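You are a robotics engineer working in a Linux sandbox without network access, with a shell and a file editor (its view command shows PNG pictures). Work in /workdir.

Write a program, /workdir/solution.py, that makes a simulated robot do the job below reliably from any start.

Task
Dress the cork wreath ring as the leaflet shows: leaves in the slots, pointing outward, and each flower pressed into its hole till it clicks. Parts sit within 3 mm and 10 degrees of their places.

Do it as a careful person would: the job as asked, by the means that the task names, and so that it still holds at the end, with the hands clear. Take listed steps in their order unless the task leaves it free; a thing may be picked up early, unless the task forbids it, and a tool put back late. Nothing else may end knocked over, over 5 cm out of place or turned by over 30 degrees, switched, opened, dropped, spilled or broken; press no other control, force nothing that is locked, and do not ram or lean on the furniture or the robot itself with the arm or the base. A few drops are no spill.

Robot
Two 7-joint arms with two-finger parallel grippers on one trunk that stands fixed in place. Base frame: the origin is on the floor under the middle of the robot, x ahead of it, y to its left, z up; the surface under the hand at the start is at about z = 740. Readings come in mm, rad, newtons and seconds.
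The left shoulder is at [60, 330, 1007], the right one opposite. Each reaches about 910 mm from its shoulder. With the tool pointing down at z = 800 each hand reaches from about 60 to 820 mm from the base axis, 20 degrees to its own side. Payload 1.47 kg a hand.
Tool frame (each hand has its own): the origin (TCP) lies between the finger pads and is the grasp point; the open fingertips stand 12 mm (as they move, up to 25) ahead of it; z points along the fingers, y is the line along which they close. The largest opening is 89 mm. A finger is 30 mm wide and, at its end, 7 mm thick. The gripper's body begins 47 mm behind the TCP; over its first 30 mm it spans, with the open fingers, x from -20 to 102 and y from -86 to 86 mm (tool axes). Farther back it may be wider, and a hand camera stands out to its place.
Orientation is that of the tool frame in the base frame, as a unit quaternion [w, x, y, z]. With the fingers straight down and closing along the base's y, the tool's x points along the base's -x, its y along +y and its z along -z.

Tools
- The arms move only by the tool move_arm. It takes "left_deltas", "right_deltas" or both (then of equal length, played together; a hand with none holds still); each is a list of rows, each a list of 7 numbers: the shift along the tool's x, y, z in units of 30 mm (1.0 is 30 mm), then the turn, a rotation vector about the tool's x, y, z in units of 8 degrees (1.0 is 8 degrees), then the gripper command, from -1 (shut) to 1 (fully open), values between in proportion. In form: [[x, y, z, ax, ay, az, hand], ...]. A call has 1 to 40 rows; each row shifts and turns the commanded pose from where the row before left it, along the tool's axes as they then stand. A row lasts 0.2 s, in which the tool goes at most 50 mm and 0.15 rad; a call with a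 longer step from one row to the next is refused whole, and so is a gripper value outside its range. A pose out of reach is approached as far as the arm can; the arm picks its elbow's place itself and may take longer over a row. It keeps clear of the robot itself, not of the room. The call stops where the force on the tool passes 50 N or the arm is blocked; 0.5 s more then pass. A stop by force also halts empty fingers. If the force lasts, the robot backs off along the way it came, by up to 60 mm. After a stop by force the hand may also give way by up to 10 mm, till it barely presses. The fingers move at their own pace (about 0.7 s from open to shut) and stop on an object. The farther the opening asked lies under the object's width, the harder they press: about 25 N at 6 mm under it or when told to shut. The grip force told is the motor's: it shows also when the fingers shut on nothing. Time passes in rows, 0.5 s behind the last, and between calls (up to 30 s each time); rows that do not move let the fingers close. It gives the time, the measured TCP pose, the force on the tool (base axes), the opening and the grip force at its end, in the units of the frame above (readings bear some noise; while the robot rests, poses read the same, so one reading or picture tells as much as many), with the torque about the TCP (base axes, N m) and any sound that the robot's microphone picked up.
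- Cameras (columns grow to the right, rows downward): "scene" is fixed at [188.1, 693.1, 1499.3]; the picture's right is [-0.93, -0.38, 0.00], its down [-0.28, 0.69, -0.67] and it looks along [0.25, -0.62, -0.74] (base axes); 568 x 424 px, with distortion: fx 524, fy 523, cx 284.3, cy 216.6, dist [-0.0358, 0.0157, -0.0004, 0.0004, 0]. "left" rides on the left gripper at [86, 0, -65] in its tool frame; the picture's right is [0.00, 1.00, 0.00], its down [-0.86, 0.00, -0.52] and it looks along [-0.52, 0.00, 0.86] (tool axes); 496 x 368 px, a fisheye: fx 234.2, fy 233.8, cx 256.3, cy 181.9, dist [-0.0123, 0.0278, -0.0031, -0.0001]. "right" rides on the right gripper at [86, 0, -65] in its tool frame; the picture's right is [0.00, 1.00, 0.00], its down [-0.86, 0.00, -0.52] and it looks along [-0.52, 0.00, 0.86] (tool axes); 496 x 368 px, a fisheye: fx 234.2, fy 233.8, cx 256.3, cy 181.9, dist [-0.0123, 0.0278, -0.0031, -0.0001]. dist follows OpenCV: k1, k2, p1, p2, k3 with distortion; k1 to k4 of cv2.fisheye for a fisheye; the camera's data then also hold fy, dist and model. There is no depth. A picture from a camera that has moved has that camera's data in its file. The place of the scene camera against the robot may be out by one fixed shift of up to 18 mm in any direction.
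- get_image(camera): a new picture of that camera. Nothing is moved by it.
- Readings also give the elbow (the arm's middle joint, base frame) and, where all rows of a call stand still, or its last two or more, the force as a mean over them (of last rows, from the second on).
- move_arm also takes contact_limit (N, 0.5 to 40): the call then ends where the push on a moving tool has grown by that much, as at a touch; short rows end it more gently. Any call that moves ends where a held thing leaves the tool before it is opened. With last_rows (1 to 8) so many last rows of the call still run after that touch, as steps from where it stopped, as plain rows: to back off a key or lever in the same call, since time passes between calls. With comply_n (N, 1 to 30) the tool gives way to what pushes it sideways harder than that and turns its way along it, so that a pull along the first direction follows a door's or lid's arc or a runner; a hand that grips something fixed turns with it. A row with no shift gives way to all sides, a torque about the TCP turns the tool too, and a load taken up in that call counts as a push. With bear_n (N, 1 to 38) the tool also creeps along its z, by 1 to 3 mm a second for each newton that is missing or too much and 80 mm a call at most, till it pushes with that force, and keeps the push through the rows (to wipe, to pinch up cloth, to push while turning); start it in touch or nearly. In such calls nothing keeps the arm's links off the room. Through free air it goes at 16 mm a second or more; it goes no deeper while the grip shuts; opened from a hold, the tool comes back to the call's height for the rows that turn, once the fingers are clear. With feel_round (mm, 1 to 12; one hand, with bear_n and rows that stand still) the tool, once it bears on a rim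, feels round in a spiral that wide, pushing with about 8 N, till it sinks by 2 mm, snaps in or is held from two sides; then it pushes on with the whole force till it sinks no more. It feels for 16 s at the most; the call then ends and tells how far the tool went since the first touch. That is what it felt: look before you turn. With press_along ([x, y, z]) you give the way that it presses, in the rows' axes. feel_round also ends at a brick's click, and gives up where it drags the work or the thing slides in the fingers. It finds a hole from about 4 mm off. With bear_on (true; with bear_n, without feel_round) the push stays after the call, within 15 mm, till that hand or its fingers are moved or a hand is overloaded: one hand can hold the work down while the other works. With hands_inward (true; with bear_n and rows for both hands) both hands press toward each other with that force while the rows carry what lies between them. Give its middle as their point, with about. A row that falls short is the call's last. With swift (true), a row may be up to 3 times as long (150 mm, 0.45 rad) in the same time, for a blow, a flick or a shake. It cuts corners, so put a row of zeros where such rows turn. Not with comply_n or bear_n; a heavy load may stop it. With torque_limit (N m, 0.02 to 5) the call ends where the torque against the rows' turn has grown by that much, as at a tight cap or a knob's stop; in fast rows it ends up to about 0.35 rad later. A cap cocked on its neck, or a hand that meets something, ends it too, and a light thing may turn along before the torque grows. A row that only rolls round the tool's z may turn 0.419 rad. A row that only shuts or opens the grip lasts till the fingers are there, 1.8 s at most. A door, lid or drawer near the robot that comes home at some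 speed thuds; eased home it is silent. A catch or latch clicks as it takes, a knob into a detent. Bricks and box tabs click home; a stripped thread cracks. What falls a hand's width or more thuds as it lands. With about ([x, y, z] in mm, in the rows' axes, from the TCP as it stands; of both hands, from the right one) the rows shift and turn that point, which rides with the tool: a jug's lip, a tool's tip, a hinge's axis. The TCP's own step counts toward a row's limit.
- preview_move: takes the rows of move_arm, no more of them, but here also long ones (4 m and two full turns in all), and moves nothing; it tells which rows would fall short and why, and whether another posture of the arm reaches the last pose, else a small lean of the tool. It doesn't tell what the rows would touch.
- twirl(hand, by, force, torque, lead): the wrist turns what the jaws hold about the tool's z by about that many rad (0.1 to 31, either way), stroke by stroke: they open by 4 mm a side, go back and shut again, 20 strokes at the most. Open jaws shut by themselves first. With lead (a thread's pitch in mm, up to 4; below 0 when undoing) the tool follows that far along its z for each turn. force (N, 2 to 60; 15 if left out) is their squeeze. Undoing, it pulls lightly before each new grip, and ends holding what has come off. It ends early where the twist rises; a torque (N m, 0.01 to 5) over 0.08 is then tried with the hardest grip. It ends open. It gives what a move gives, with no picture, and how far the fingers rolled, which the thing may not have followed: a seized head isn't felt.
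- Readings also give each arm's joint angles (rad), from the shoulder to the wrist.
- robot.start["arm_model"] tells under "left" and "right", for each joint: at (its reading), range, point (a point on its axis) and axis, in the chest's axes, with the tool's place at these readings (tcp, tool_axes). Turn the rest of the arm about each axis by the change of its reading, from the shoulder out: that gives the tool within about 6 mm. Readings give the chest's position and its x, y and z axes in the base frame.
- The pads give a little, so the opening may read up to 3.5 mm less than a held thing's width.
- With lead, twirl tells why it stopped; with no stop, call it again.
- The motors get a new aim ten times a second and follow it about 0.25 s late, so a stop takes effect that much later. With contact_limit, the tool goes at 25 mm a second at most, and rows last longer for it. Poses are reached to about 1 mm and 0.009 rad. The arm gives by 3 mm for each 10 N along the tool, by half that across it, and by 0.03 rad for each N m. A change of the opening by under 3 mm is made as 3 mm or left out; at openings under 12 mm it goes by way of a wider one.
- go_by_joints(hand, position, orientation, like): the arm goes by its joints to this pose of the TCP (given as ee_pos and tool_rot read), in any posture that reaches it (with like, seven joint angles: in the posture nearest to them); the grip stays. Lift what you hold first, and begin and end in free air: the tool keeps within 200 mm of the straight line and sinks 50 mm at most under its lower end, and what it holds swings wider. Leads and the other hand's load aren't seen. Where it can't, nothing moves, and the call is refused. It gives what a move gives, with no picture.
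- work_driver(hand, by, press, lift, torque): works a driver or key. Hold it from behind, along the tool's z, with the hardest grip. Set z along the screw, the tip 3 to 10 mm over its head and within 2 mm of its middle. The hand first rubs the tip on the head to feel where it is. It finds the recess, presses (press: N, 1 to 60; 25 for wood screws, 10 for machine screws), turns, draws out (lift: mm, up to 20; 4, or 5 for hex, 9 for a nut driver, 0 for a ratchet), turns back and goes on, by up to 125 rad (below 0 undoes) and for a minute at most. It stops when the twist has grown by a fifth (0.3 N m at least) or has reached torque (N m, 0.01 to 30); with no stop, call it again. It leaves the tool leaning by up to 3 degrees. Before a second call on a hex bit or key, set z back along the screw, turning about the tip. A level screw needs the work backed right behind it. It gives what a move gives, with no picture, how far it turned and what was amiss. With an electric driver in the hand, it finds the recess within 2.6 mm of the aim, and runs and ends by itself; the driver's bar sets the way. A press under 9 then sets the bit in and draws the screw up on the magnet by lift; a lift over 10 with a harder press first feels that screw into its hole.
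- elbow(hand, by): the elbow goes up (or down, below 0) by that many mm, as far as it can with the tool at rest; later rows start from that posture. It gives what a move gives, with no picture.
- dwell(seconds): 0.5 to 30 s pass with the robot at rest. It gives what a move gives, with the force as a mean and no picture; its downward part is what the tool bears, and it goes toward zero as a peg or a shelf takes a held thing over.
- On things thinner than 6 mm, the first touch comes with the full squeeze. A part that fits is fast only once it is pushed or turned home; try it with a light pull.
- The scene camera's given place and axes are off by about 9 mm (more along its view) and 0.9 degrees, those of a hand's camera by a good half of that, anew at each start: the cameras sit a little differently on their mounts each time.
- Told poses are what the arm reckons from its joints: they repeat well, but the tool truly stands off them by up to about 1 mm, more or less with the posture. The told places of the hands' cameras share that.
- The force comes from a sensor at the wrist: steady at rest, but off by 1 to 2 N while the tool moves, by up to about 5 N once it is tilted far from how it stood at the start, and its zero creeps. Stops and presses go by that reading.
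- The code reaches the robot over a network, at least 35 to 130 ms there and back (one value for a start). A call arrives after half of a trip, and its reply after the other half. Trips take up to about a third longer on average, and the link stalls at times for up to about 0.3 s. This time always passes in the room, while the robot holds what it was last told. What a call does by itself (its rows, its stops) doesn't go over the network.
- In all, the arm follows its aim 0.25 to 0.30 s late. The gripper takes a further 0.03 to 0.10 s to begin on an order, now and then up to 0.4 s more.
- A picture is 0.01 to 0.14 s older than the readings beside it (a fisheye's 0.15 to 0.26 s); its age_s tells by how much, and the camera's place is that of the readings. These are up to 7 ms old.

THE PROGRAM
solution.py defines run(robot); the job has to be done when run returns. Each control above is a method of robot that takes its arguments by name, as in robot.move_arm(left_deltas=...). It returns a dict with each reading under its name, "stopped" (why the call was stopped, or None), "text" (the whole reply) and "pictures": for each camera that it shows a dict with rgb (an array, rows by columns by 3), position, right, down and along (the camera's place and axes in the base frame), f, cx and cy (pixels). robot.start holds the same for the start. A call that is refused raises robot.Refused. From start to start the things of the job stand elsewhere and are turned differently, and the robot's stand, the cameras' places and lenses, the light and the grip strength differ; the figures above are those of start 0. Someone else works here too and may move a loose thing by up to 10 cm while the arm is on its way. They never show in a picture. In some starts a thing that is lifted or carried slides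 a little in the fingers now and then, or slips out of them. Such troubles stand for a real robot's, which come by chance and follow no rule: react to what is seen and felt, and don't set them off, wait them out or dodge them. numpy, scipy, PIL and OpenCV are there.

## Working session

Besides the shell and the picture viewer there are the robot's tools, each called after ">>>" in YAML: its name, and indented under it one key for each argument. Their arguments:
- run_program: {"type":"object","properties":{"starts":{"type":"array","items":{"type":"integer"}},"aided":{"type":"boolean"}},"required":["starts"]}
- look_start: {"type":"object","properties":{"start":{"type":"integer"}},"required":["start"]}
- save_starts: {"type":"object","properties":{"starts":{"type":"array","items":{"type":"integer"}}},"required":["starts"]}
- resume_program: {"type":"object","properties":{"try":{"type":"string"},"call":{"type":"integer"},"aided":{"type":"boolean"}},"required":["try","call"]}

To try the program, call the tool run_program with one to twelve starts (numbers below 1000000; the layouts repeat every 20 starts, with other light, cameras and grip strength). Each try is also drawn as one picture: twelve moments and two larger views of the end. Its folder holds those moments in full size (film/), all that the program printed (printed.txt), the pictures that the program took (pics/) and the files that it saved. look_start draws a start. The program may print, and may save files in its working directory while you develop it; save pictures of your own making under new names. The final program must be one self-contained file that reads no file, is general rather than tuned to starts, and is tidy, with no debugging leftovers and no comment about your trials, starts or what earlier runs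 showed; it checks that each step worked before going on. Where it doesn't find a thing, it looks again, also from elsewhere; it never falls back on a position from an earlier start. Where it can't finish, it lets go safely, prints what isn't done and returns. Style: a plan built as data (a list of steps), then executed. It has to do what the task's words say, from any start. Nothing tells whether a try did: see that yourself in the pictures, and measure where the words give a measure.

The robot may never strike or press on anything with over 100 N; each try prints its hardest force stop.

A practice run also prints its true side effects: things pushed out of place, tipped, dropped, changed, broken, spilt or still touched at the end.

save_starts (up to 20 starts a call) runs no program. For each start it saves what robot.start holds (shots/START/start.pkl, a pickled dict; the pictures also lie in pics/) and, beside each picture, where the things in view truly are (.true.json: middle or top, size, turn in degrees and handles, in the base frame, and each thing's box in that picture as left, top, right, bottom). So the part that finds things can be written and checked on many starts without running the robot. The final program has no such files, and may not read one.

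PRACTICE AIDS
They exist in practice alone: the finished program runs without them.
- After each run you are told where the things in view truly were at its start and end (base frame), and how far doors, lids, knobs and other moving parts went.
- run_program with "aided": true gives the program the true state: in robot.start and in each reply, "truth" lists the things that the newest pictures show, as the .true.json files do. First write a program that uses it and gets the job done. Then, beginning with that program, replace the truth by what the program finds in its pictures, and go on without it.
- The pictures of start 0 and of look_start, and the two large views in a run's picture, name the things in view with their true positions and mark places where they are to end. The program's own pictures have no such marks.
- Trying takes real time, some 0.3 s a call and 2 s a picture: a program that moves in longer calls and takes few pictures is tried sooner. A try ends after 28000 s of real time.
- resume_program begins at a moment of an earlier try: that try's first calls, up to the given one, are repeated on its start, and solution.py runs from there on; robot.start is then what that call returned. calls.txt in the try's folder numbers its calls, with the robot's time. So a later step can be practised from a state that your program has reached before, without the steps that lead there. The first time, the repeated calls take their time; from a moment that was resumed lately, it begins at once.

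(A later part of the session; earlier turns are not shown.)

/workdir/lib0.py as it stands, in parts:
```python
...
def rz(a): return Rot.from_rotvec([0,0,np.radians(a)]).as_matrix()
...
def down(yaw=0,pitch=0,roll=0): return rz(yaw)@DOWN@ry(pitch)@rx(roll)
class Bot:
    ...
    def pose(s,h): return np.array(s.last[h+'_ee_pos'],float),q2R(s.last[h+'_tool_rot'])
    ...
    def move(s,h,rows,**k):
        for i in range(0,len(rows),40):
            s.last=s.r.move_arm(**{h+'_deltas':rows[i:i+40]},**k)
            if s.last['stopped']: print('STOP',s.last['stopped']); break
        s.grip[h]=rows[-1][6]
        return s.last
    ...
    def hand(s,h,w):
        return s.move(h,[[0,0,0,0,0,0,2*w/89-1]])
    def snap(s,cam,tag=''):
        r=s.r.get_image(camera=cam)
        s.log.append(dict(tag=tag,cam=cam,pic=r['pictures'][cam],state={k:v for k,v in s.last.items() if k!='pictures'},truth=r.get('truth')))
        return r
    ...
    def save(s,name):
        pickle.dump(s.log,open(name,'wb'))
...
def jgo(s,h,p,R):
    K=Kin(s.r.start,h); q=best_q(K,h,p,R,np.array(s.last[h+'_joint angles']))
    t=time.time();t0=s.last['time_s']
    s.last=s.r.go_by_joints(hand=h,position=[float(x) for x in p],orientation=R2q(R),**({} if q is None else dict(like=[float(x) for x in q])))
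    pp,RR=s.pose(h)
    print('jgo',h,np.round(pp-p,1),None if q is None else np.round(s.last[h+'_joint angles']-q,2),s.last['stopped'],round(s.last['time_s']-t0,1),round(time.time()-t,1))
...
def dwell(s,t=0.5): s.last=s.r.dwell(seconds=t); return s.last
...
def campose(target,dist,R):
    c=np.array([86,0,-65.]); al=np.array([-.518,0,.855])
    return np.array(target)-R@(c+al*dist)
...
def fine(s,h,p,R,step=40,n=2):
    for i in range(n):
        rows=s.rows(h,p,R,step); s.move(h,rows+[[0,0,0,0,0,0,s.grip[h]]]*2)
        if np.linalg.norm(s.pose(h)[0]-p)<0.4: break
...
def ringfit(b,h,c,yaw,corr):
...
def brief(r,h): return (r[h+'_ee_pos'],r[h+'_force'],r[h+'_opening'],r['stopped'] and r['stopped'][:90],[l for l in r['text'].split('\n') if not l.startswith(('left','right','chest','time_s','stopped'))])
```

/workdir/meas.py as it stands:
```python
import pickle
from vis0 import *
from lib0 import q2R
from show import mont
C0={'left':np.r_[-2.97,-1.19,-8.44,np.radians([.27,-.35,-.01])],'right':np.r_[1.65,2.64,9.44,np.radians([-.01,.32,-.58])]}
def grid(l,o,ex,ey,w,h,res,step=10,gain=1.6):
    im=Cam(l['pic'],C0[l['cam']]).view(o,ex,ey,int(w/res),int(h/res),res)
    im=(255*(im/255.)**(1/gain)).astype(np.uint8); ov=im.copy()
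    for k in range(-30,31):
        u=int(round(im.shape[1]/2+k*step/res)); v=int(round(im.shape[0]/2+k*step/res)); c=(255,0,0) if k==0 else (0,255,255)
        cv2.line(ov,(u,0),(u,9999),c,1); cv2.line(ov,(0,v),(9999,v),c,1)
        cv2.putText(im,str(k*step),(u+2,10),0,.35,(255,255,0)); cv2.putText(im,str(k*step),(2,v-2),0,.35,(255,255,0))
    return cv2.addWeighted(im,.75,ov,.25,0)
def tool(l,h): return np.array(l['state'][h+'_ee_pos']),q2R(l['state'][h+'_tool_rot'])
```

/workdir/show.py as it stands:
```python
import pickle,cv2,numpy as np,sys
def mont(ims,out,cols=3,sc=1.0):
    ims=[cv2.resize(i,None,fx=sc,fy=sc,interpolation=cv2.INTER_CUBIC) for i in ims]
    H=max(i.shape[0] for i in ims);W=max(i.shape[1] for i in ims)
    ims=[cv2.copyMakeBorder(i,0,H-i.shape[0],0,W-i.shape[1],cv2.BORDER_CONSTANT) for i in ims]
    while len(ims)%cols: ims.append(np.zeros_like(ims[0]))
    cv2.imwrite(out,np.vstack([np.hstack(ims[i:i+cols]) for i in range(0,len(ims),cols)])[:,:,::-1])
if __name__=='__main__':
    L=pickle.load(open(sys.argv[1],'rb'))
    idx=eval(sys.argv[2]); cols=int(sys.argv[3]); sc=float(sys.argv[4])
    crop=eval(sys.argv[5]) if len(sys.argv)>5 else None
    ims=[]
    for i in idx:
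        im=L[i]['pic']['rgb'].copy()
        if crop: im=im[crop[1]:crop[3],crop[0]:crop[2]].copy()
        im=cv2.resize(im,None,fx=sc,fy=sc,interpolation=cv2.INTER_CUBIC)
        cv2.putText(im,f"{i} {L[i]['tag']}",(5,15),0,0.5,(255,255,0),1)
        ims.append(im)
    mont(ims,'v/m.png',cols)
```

View /workdir/v/m2.png

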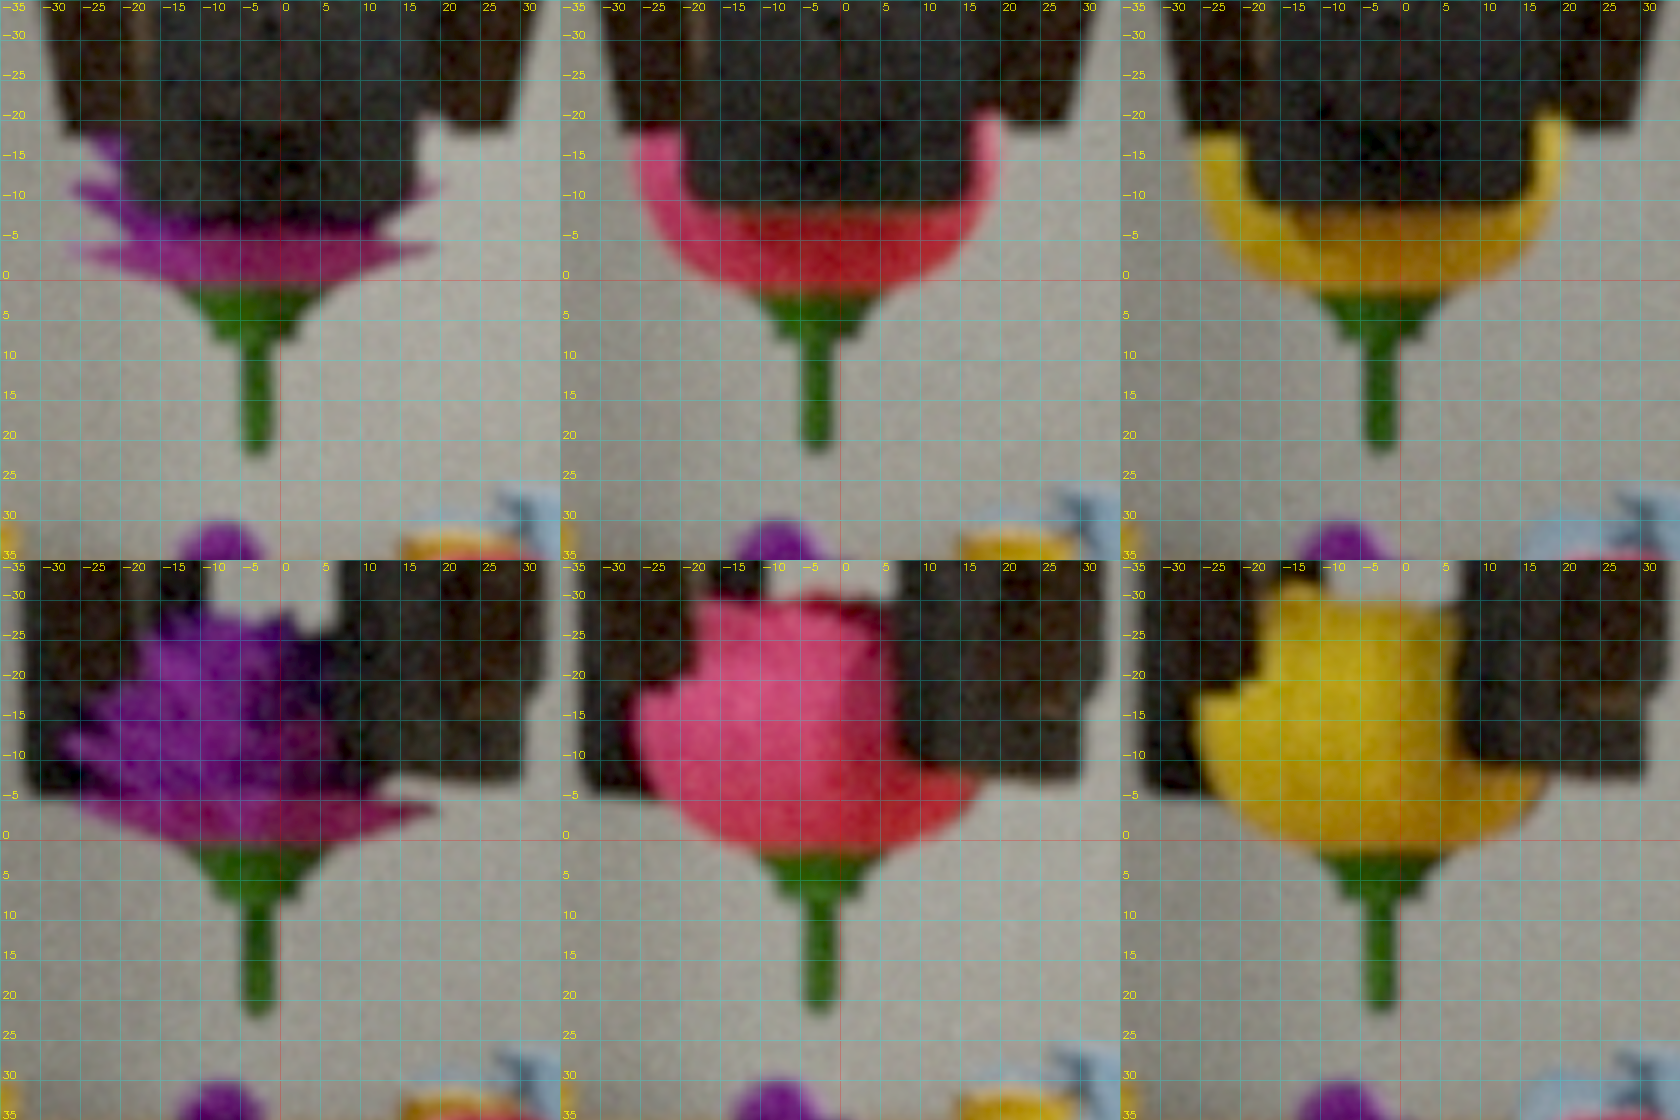

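View /workdir/v/m.png

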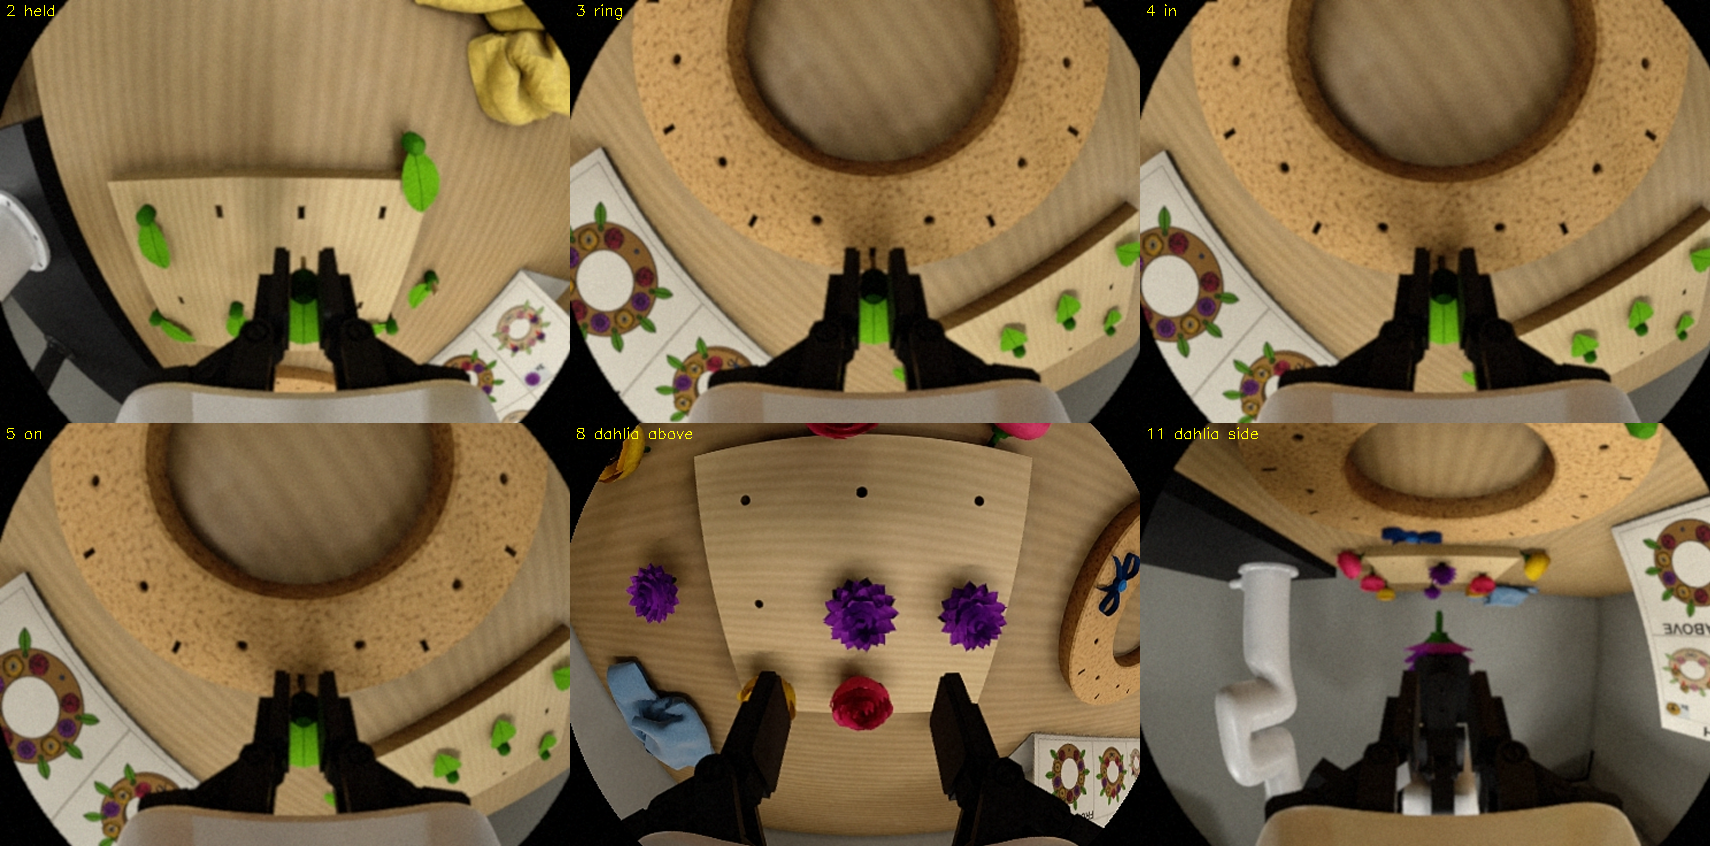

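```bash
cd /workdir
cat > solution.py <<'E'
import sys,os,time
sys.path.insert(0,'/workdir')
from lib0 import *
from meas import C0
def run(robot):
  b=Bot(robot)
  Z=[0,0,0,0,0,0,-1]
  try:
    b.jgo('right',[400,-300,1050],down())
    h='left'
    b.hand(h,30)
    R=down(-90)
    b.jgo(h,[434,383.5,850],R); b.dwell(); b.fine(h,[434,383.5,786],R,step=15)
    b.hand(h,0); b.fine(h,[434,383.5,850],R,step=15,n=1)
    c,yaw=np.array([404.5,-28.4]),np.radians(-109.5)
    k=16; a=np.degrees(yaw)+54+36*(k-9); R=down(a); u=-R[:,0]; v=R[:,1]
    S=np.r_[c,764]+114.5*u
    b.jgo(h,S-8*u+[0,0,90],R); b.dwell(); b.fine(h,S-8*u+[0,0,47],R)
    for dx,dy in[(1.5,0),(0,1.5),(-3,-1.5),(0,-2)]:
        c,yaw,M=ringfit(b,h,c,yaw,C0[h])
        b.fine(h,M[k]-8*u+dx*u+dy*v+[0,0,45],R)
        r=b.move(h,[[0,0,2/30,0,0,0,-1]]*10,contact_limit=3); print(dx,dy,brief(r,h)[:3])
        t=r['time_s']; r=b.move(h,[Z]*3,bear_n=6,feel_round=3); print('  feel',round(r['time_s']-t,1),brief(r,h)); b.dwell()
        if dy==-2: b.hand(h,24)
        b.fine(h,b.pose(h)[0]*[1,1,0]+[0,0,812],R,n=1,step=10)
    ringfit(b,h,c,yaw,C0[h]); b.fine(h,b.pose(h)[0]+[0,0,60],R,n=1)
    b.jgo('left',[400,300,1000],down(-60))
    h='right'; c,yaw=np.array([406.1,-28.4]),np.radians(-109)
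    for name,P,k,pitch,(dx,dy) in[('dahlia',[405,-350],1,0,(0,0)),('rose',[480,-350],0,-15,(2,1)),('poppy',[480,-425],2,15,(-1,-2))]:
        P=np.r_[np.array(P)+[1,.5],758+22]; R=down(90,pitch)
        b.hand(h,62); b.jgo(h,P-16*R[:,2]+[0,0,70],R); b.dwell(); b.fine(h,P-16*R[:,2],R,step=15)
        print(name,brief(b.hand(h,0),h)); b.fine(h,P-16*R[:,2]+[0,0,70],R,step=15,n=1); b.snap(h,name+' held')
        a=np.degrees(yaw)+36*(k+1); R=down(a+90,pitch); u=rz(a)[:,0]; v=rz(a)[:,1]
        S=np.r_[c,764+22]+96.5*u
        b.jgo(h,S-16*R[:,2]+[0,0,70],R); b.dwell(); b.fine(h,S-16*R[:,2]+[0,0,18],R)
        c,yaw,M=ringfit(b,h,c,yaw,C0[h])
        b.fine(h,M[k]+dx*u+dy*v-16*R[:,2]+[0,0,22+17],R)
        d=R.T@[0,0,-1]
        r=b.move(h,[[*(d*2/30),0,0,0,-1]]*10,contact_limit=3); print(dx,dy,brief(r,h)); b.dwell(); b.snap(h,'touch')
        t=r['time_s']; r=b.move(h,[Z]*3,bear_n=10,feel_round=4,press_along=[float(x) for x in d]); print('  feel',round(r['time_s']-t,1),brief(r,h)); b.dwell()
        for lim in(8,15,25):
            r=b.move(h,[[*(d*1/30),0,0,0,-1]]*20,contact_limit=lim); print('  press',lim,brief(r,h)); b.dwell()
        b.snap(h,'pressed')
        r=b.move(h,[[*(-d*1/30),0,0,0,-1]]*3); print('  pull',brief(r,h))
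        r=b.move(h,[[*(d*1/30),0,0,0,-1]]*3)
        b.hand(h,56); b.fine(h,b.pose(h)[0]+[0,0,60],R,n=1); c,yaw,M=ringfit(b,h,c,yaw,C0[h])
    b.hand(h,0); R=down(0)
    b.jgo(h,[405,-29,880],R); b.dwell(); b.fine(h,[405,-29,772],R)
    b.fine(h,[405-50-80,-29,772],R,step=8); print(brief(b.last,h)); b.fine(h,[285,-29,772],R); b.fine(h,[285,-29,900],R)
  finally:
    b.save('log.pkl')
E
```

```text
(no output)
```

>>> run_program:
  starts: [0]
  aided: true

```text
start 0: the program ran to its end; ended at 344 s after 147 calls; force stops 0; side effects: none; picture: runs/007_start0/film.png
truly, at the start (base frame, mm): cork wreath ring middle [405.0, -29.0, 757.0], turned -19.0 degrees; leaf pick middle [315.0, 350.0, 759.0], turned -90.0 degrees; leaf pick middle [293.0, 219.0, 759.0], turned -46.0 degrees; leaf pick middle [517.0, 406.0, 754.0], turned -70.0 degrees; leaf pick middle [375.0, 243.0, 759.0], turned -90.0 degrees; leaf pick middle [435.0, 350.0, 759.0], turned -90.0 degrees; leaf pick middle [435.0, 243.0, 759.0], turned -90.0 degrees; leaf pick middle [568.0, 266.0, 751.0], turned -89.0 degrees; leaf pick middle [510.0, 233.0, 759.0], turned -177.0 degrees; paper rose middle [276.0, -360.0, 765.0], turned 29.0 degrees; paper poppy middle [538.0, -252.0, 756.0], turned 81.0 degrees; paper dahlia middle [387.0, -512.0, 765.0], turned 149.0 degrees; paper poppy middle [273.0, -518.0, 765.0], turned -143.0 degrees; paper rose middle [273.0, -258.0, 756.0], turned -140.0 degrees; paper dahlia middle [405.0, -350.0, 769.0], turned 110.0 degrees; paper poppy middle [480.0, -425.0, 769.0], turned 150.0 degrees
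truly, at the end (base frame, mm): cork wreath ring middle [327.0, -25.0, 757.0], turned -19.0 degrees; leaf pick middle [315.0, 350.0, 759.0], turned -90.0 degrees; leaf pick middle [293.0, 219.0, 759.0], turned -46.0 degrees; leaf pick middle [517.0, 406.0, 754.0], turned -70.0 degrees; leaf pick middle [375.0, 243.0, 759.0], turned -90.0 degrees; leaf pick middle [210.0, -61.0, 791.0], turned -163.0 degrees; leaf pick middle [435.0, 243.0, 759.0], turned -90.0 degrees; leaf pick middle [568.0, 266.0, 751.0], turned -89.0 degrees; leaf pick middle [510.0, 233.0, 759.0], turned -176.0 degrees; paper rose middle [276.0, -360.0, 765.0], turned 29.0 degrees; paper poppy middle [538.0, -252.0, 756.0], turned 81.0 degrees; paper dahlia middle [387.0, -512.0, 765.0], turned 149.0 degrees; paper poppy middle [273.0, -518.0, 765.0], turned -143.0 degrees; paper rose middle [273.0, -258.0, 756.0], turned -140.0 degrees; paper dahlia middle [420.0, -92.0, 780.0], turned 77.0 degrees; paper poppy middle [448.0, -33.0, 780.0], turned 173.0 degrees
 hand): the force on the tool changed by as much as was asked; the', [])
  press 15 ([440.8, -117.6, 796.5], [5.4, 2.0, 9.1], 43.2, None, [])
STOP stopped in row 14 (right hand): the force on the tool changed by as much as was asked; the commanded pose now lies on the row's line, as far along as the tool got
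  press 25 ([439.8, -117.7, 791.8], [-3.6, -1.0, 6.2], 43.2, 'stopped in row 14 (right hand): the force on the tool changed by as much as was asked; the', [])
  pull ([439.7, -118.3, 794.1], [-0.1, -0.3, 0.1], 43.2, None, [])
ring [406.1 -28.4] -109.0 0 nan
jgo right [-0.4 -0.4 -0.4] [ 0.24 -0.   -0.24  0.   -0.   -0.    0.  ] None 5.9 7.5
poppy ([480.9, -421.0, 795.4], [-0.4, -0.2, 0.3], 44.3, None, [])
jgo right [-1.1  1.8  0. ] [ 0.    0.    0.01 -0.   -0.    0.    0.01] None 1.7 3.5
ring [406.1 -28.4] -109.0 0 nan
STOP stopped in row 4 (right hand): the force on the tool changed by as much as was asked; the commanded pose now lies on the row's line, as far along as the tool got
-1 -2 ([501.7, -28.6, 815.2], [0.0, 0.2, 0.6], 44.3, 'stopped in row 4 (right hand): the force on the tool changed by as much as was asked; the ', [])
  feel 18.3 ([498.7, -27.9, 807.8], [-2.8, -0.3, 7.1], 44.3, None, ['the right tool went since the first touch: [-3.1, 0.5, -7.3]'])
STOP stopped in row 18 (right hand): the force on the tool changed by as much as was asked; the commanded pose now lies on the row's line, as far along as the tool got
  press 8 ([500.6, -22.7, 797.6], [-0.6, -0.4, 1.0], 44.3, 'stopped in row 18 (right hand): the force on the tool changed by as much as was asked; the', [])
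STOP stopped in row 15 (right hand): the force on the tool changed by as much as was asked; the commanded pose now lies on the row's line, as far along as the tool got
  press 15 ([504.0, -19.5, 793.9], [-0.9, -0.3, 1.5], 43.2, 'stopped in row 15 (right hand): the force on the tool changed by as much as was asked; the', [])
STOP stopped in row 17 (right hand): the force on the tool changed by as much as was asked; the commanded pose now lies on the row's line, as far along as the tool got
  press 25 ([507.0, -16.3, 791.9], [-0.9, -0.1, 2.1], 42.8, 'stopped in row 17 (right hand): the force on the tool changed by as much as was asked; the', [])
  pull ([506.9, -16.4, 794.3], [-0.3, 0.1, 0.0], 42.8, None, [])
ring [406.1 -28.4] -109.0 0 nan
jgo right [ 0.2  0.2 -0.2] [-0.1   0.    0.1  -0.   -0.02  0.    0.01] None 6.3 11.4
([275.0, -28.7, 772.2], [0.9, 0.5, 0.9], 0.0, None, [])
```

```bash
cd /workdir; grep -vE "^STOP|^jgo" runs/007_start0/printed.txt | cut -c1-420 | head -32;  python3 show.py runs/007_start0/log.pkl "[7,12,13,17,18,19]" 3 1.15
```

```text
ring [404.24 -29.77] -109.46 8 0.19
1.5 0 ([299.7, -60.5, 804.7], [0.2, 0.0, -0.2], 14.0)
  feel 17.2 ([299.6, -61.2, 801.4], [1.7, 0.7, 4.4], 13.7, None, ['the left tool went since the first touch: [-0.4, -0.6, -3.1]'])
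ring [402.18 -28.25] -107.73 1 0.0
0 1.5 ([301.0, -63.2, 802.5], [0.1, 0.2, -0.3], 13.7)
  feel 17.2 ([301.0, -63.1, 795.3], [1.7, 0.2, 5.9], 13.7, None, ['the left tool went since the first touch: [0.0, 0.3, -7.1]'])
/workdir/lib0.py:105: RuntimeWarning: Mean of empty slice.
  print('ring',s.x[:2].round(2),np.degrees(s.x[2]).round(2),ok.sum(),np.abs(s.fun).mean().round(2))
numpy/_core/_methods.py:144: RuntimeWarning: invalid value encountered in scalar divide
  ret = ret.dtype.type(ret / rcount)
ring [402.18 -28.25] -107.73 0 nan
-3 -1.5 ([304.1, -59.5, 801.4], [0.0, -0.2, -0.2], 13.7)
  feel 17.3 ([299.8, -62.7, 794.4], [-1.9, 3.3, 5.4], 13.7, None, ['the left tool went since the first touch: [-4.5, -3.0, -6.8]'])
ring [402.18 -28.25] -107.73 0 nan
0 -2 ([301.2, -60.6, 797.9], [-0.1, 0.1, 0.0], 13.7)
  feel 17.2 ([298.6, -61.2, 793.6], [-3.1, -2.9, 5.5], 13.7, None, ['the left tool went since the first touch: [-1.3, -0.1, -2.3]'])
ring [402.18 -28.25] -107.73 0 nan
dahlia ([406.3, -349.3, 796.4], [-0.2, 0.2, 0.1], 43.6, None, [])
ring [406.1 -28.4] -109.0 0 nan
0 0 ([484.1, -86.1, 816.6], [-0.2, 0.1, 0.3], 43.6, 'stopped in row 3 (right hand): the force on the tool changed by as much as was asked; the ', [])
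  feel 18.4 ([483.0, -85.9, 811.8], [2.1, -1.7, 8.3], 43.2, None, ['the right tool went since the first touch: [-1.7, -0.8, -4.7]'])
  press 8 ([484.3, -82.1, 807.2], [-0.2, 0.2, 0.0], 43.2, 'stopped in row 12 (right hand): the force on the tool changed by as much as was asked; the', [])
  press 15 ([488.1, -78.5, 793.7], [2.5, 3.8, 8.0], 43.2, None, [])
  press 25 ([489.3, -78.3, 789.2], [-1.3, -1.0, 2.8], 42.8, 'stopped in row 19 (right hand): the force on the tool changed by as much as was asked; the', [])
  pull ([490.7, -77.5, 791.5], [-0.1, -0.1, 0.0], 42.8, None, [])
ring [406.1 -28.4] -109.0 0 nan
rose ([480.9, -353.2, 796.2], [-0.4, -0.3, 0.3], 43.9, None, [])
ring [406.1 -28.4] -109.0 0 nan
2 1 ([432.7, -123.1, 816.4], [-0.3, -0.4, 0.6], 43.9, 'stopped in row 3 (right hand): the force on the tool changed by as much as was asked; the ', [])
  feel 18.3 ([430.9, -121.5, 812.1], [-2.1, 0.2, 8.8], 43.2, None, ['the right tool went since the first touch: [-2.1, 1.4, -4.1]'])
  press 8 ([435.3, -120.6, 809.0], [-0.4, 0.0, 0.2], 43.2, 'stopped in row 11 (right hand): the force on the tool changed by as much as was asked; the', [])
  press 15 ([440.8, -117.6, 796.5], [5.4, 2.0, 9.1], 43.2, None, [])
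```

View /workdir/v/m.png

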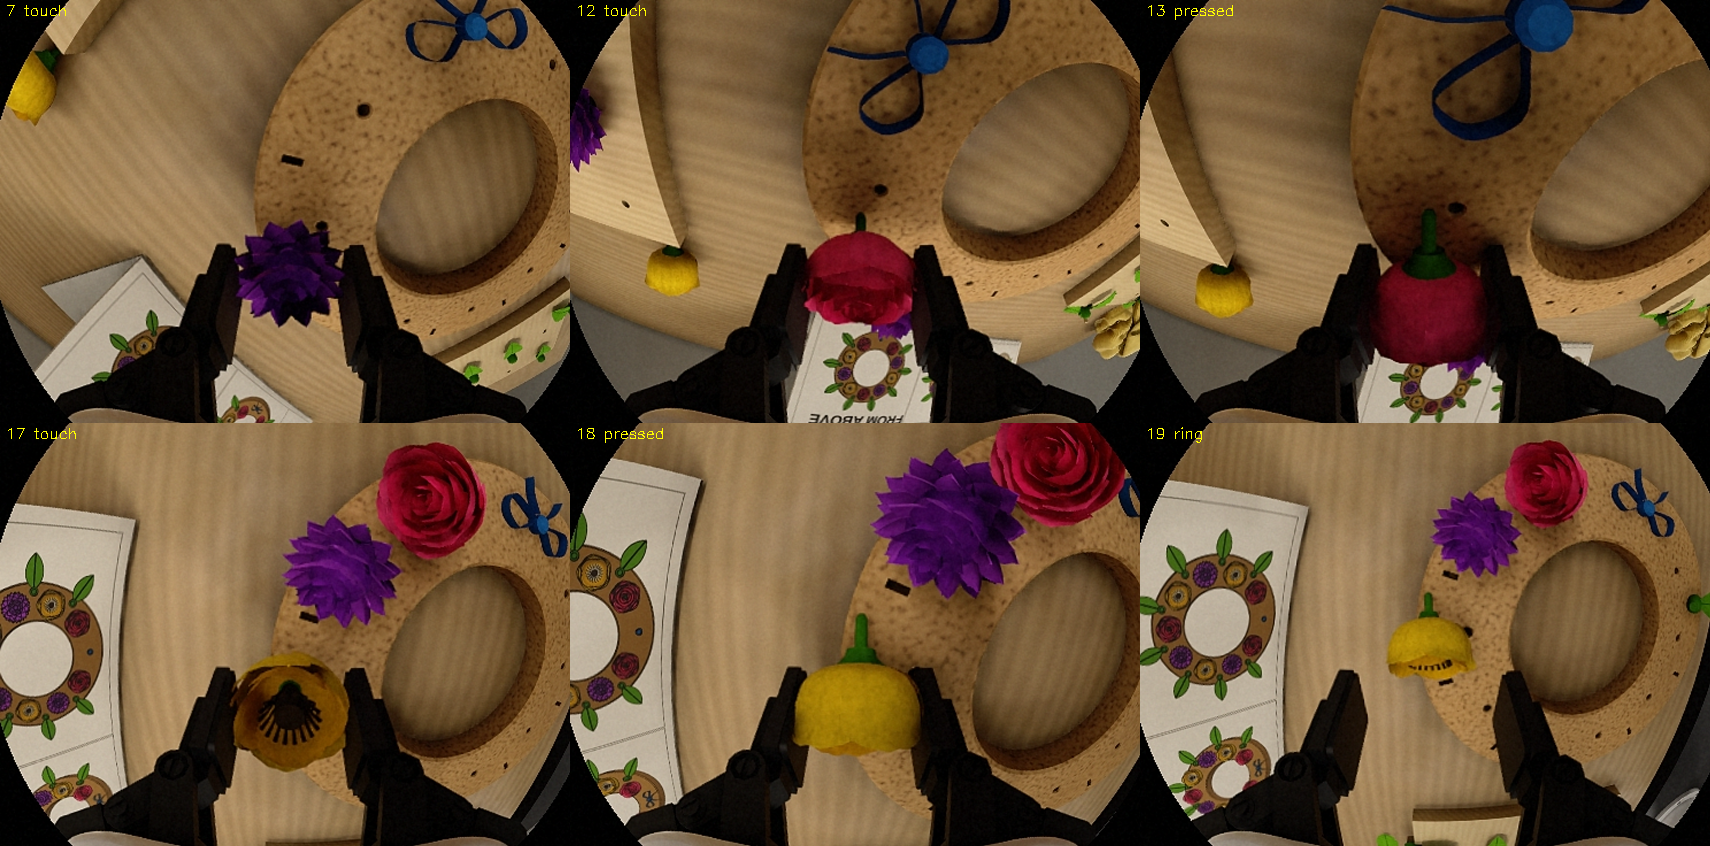

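```bash
cd /workdir
cat > solution.py <<'E'
import sys,os,time,json
sys.path.insert(0,'/workdir')
from lib0 import *
def camat(c,R): return np.array(c,float)-R@[86,0,-65]
def run(robot):
  b=Bot(robot)
  T=[]
  tr=robot.start['truth']; tr=tr['things'] if isinstance(tr,dict) and 'things' in tr else tr
  if isinstance(tr,dict): tr=[t for v in tr.values() for t in (v['things'] if isinstance(v,dict) else v)]
  for t in tr:
      if not any(o['centre']==t['centre'] for o in T): T.append(t)
  t0=time.time()
  try:
    c=np.array([t for t in T if 'ring' in t['name']][0]['centre']); c[2]=764
    for h,sg in(('right',-1),('left',1)):
        for x,y in((400,420),(480,260)):
            R=down(0,20); b.jgo(h,camat([x,sg*y,1090],R),R); b.dwell(); b.snap(h,'survey')
        if h=='right': b.jgo(h,[400,-400,1050],down(20))
    for h,sg in(('left',1),('right',-1)):
        base=np.degrees(np.arctan2(c[1]-sg*330,c[0]-60))
        for yaw,pitch,dist in[(0,20,250),(70,0,210),(150,0,210)]:
            R=down(base+yaw,pitch); p=campose(c,dist,R)
            try: b.jgo(h,p,R)
            except robot.Refused as e: print('refused',e); continue
            b.dwell(); b.snap(h,f'cal {yaw} {pitch}')
        parts=[t for t in T if ('leaf pick'==t['name'] if h=='left' else 'paper' in t['name'])]
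        parts.sort(key=lambda t:t['centre'][2])
        R=down(40); b.jgo(h,[420,sg*330,950],R)
        for t in parts[:4]:
            for off in([-80,0],[0,90]):
                b.fine(h,camat(np.r_[t['centre'][:2]+rz(40)[:2,:2]@off,915],R),R,n=1,step=48); b.snap(h,'close '+json.dumps(t))
        b.jgo(h,[400,sg*400,1050],down(20))
  finally:
    b.save('log.pkl'); print('real',t0,time.time(),T)
E
```

```text
(no output)
```

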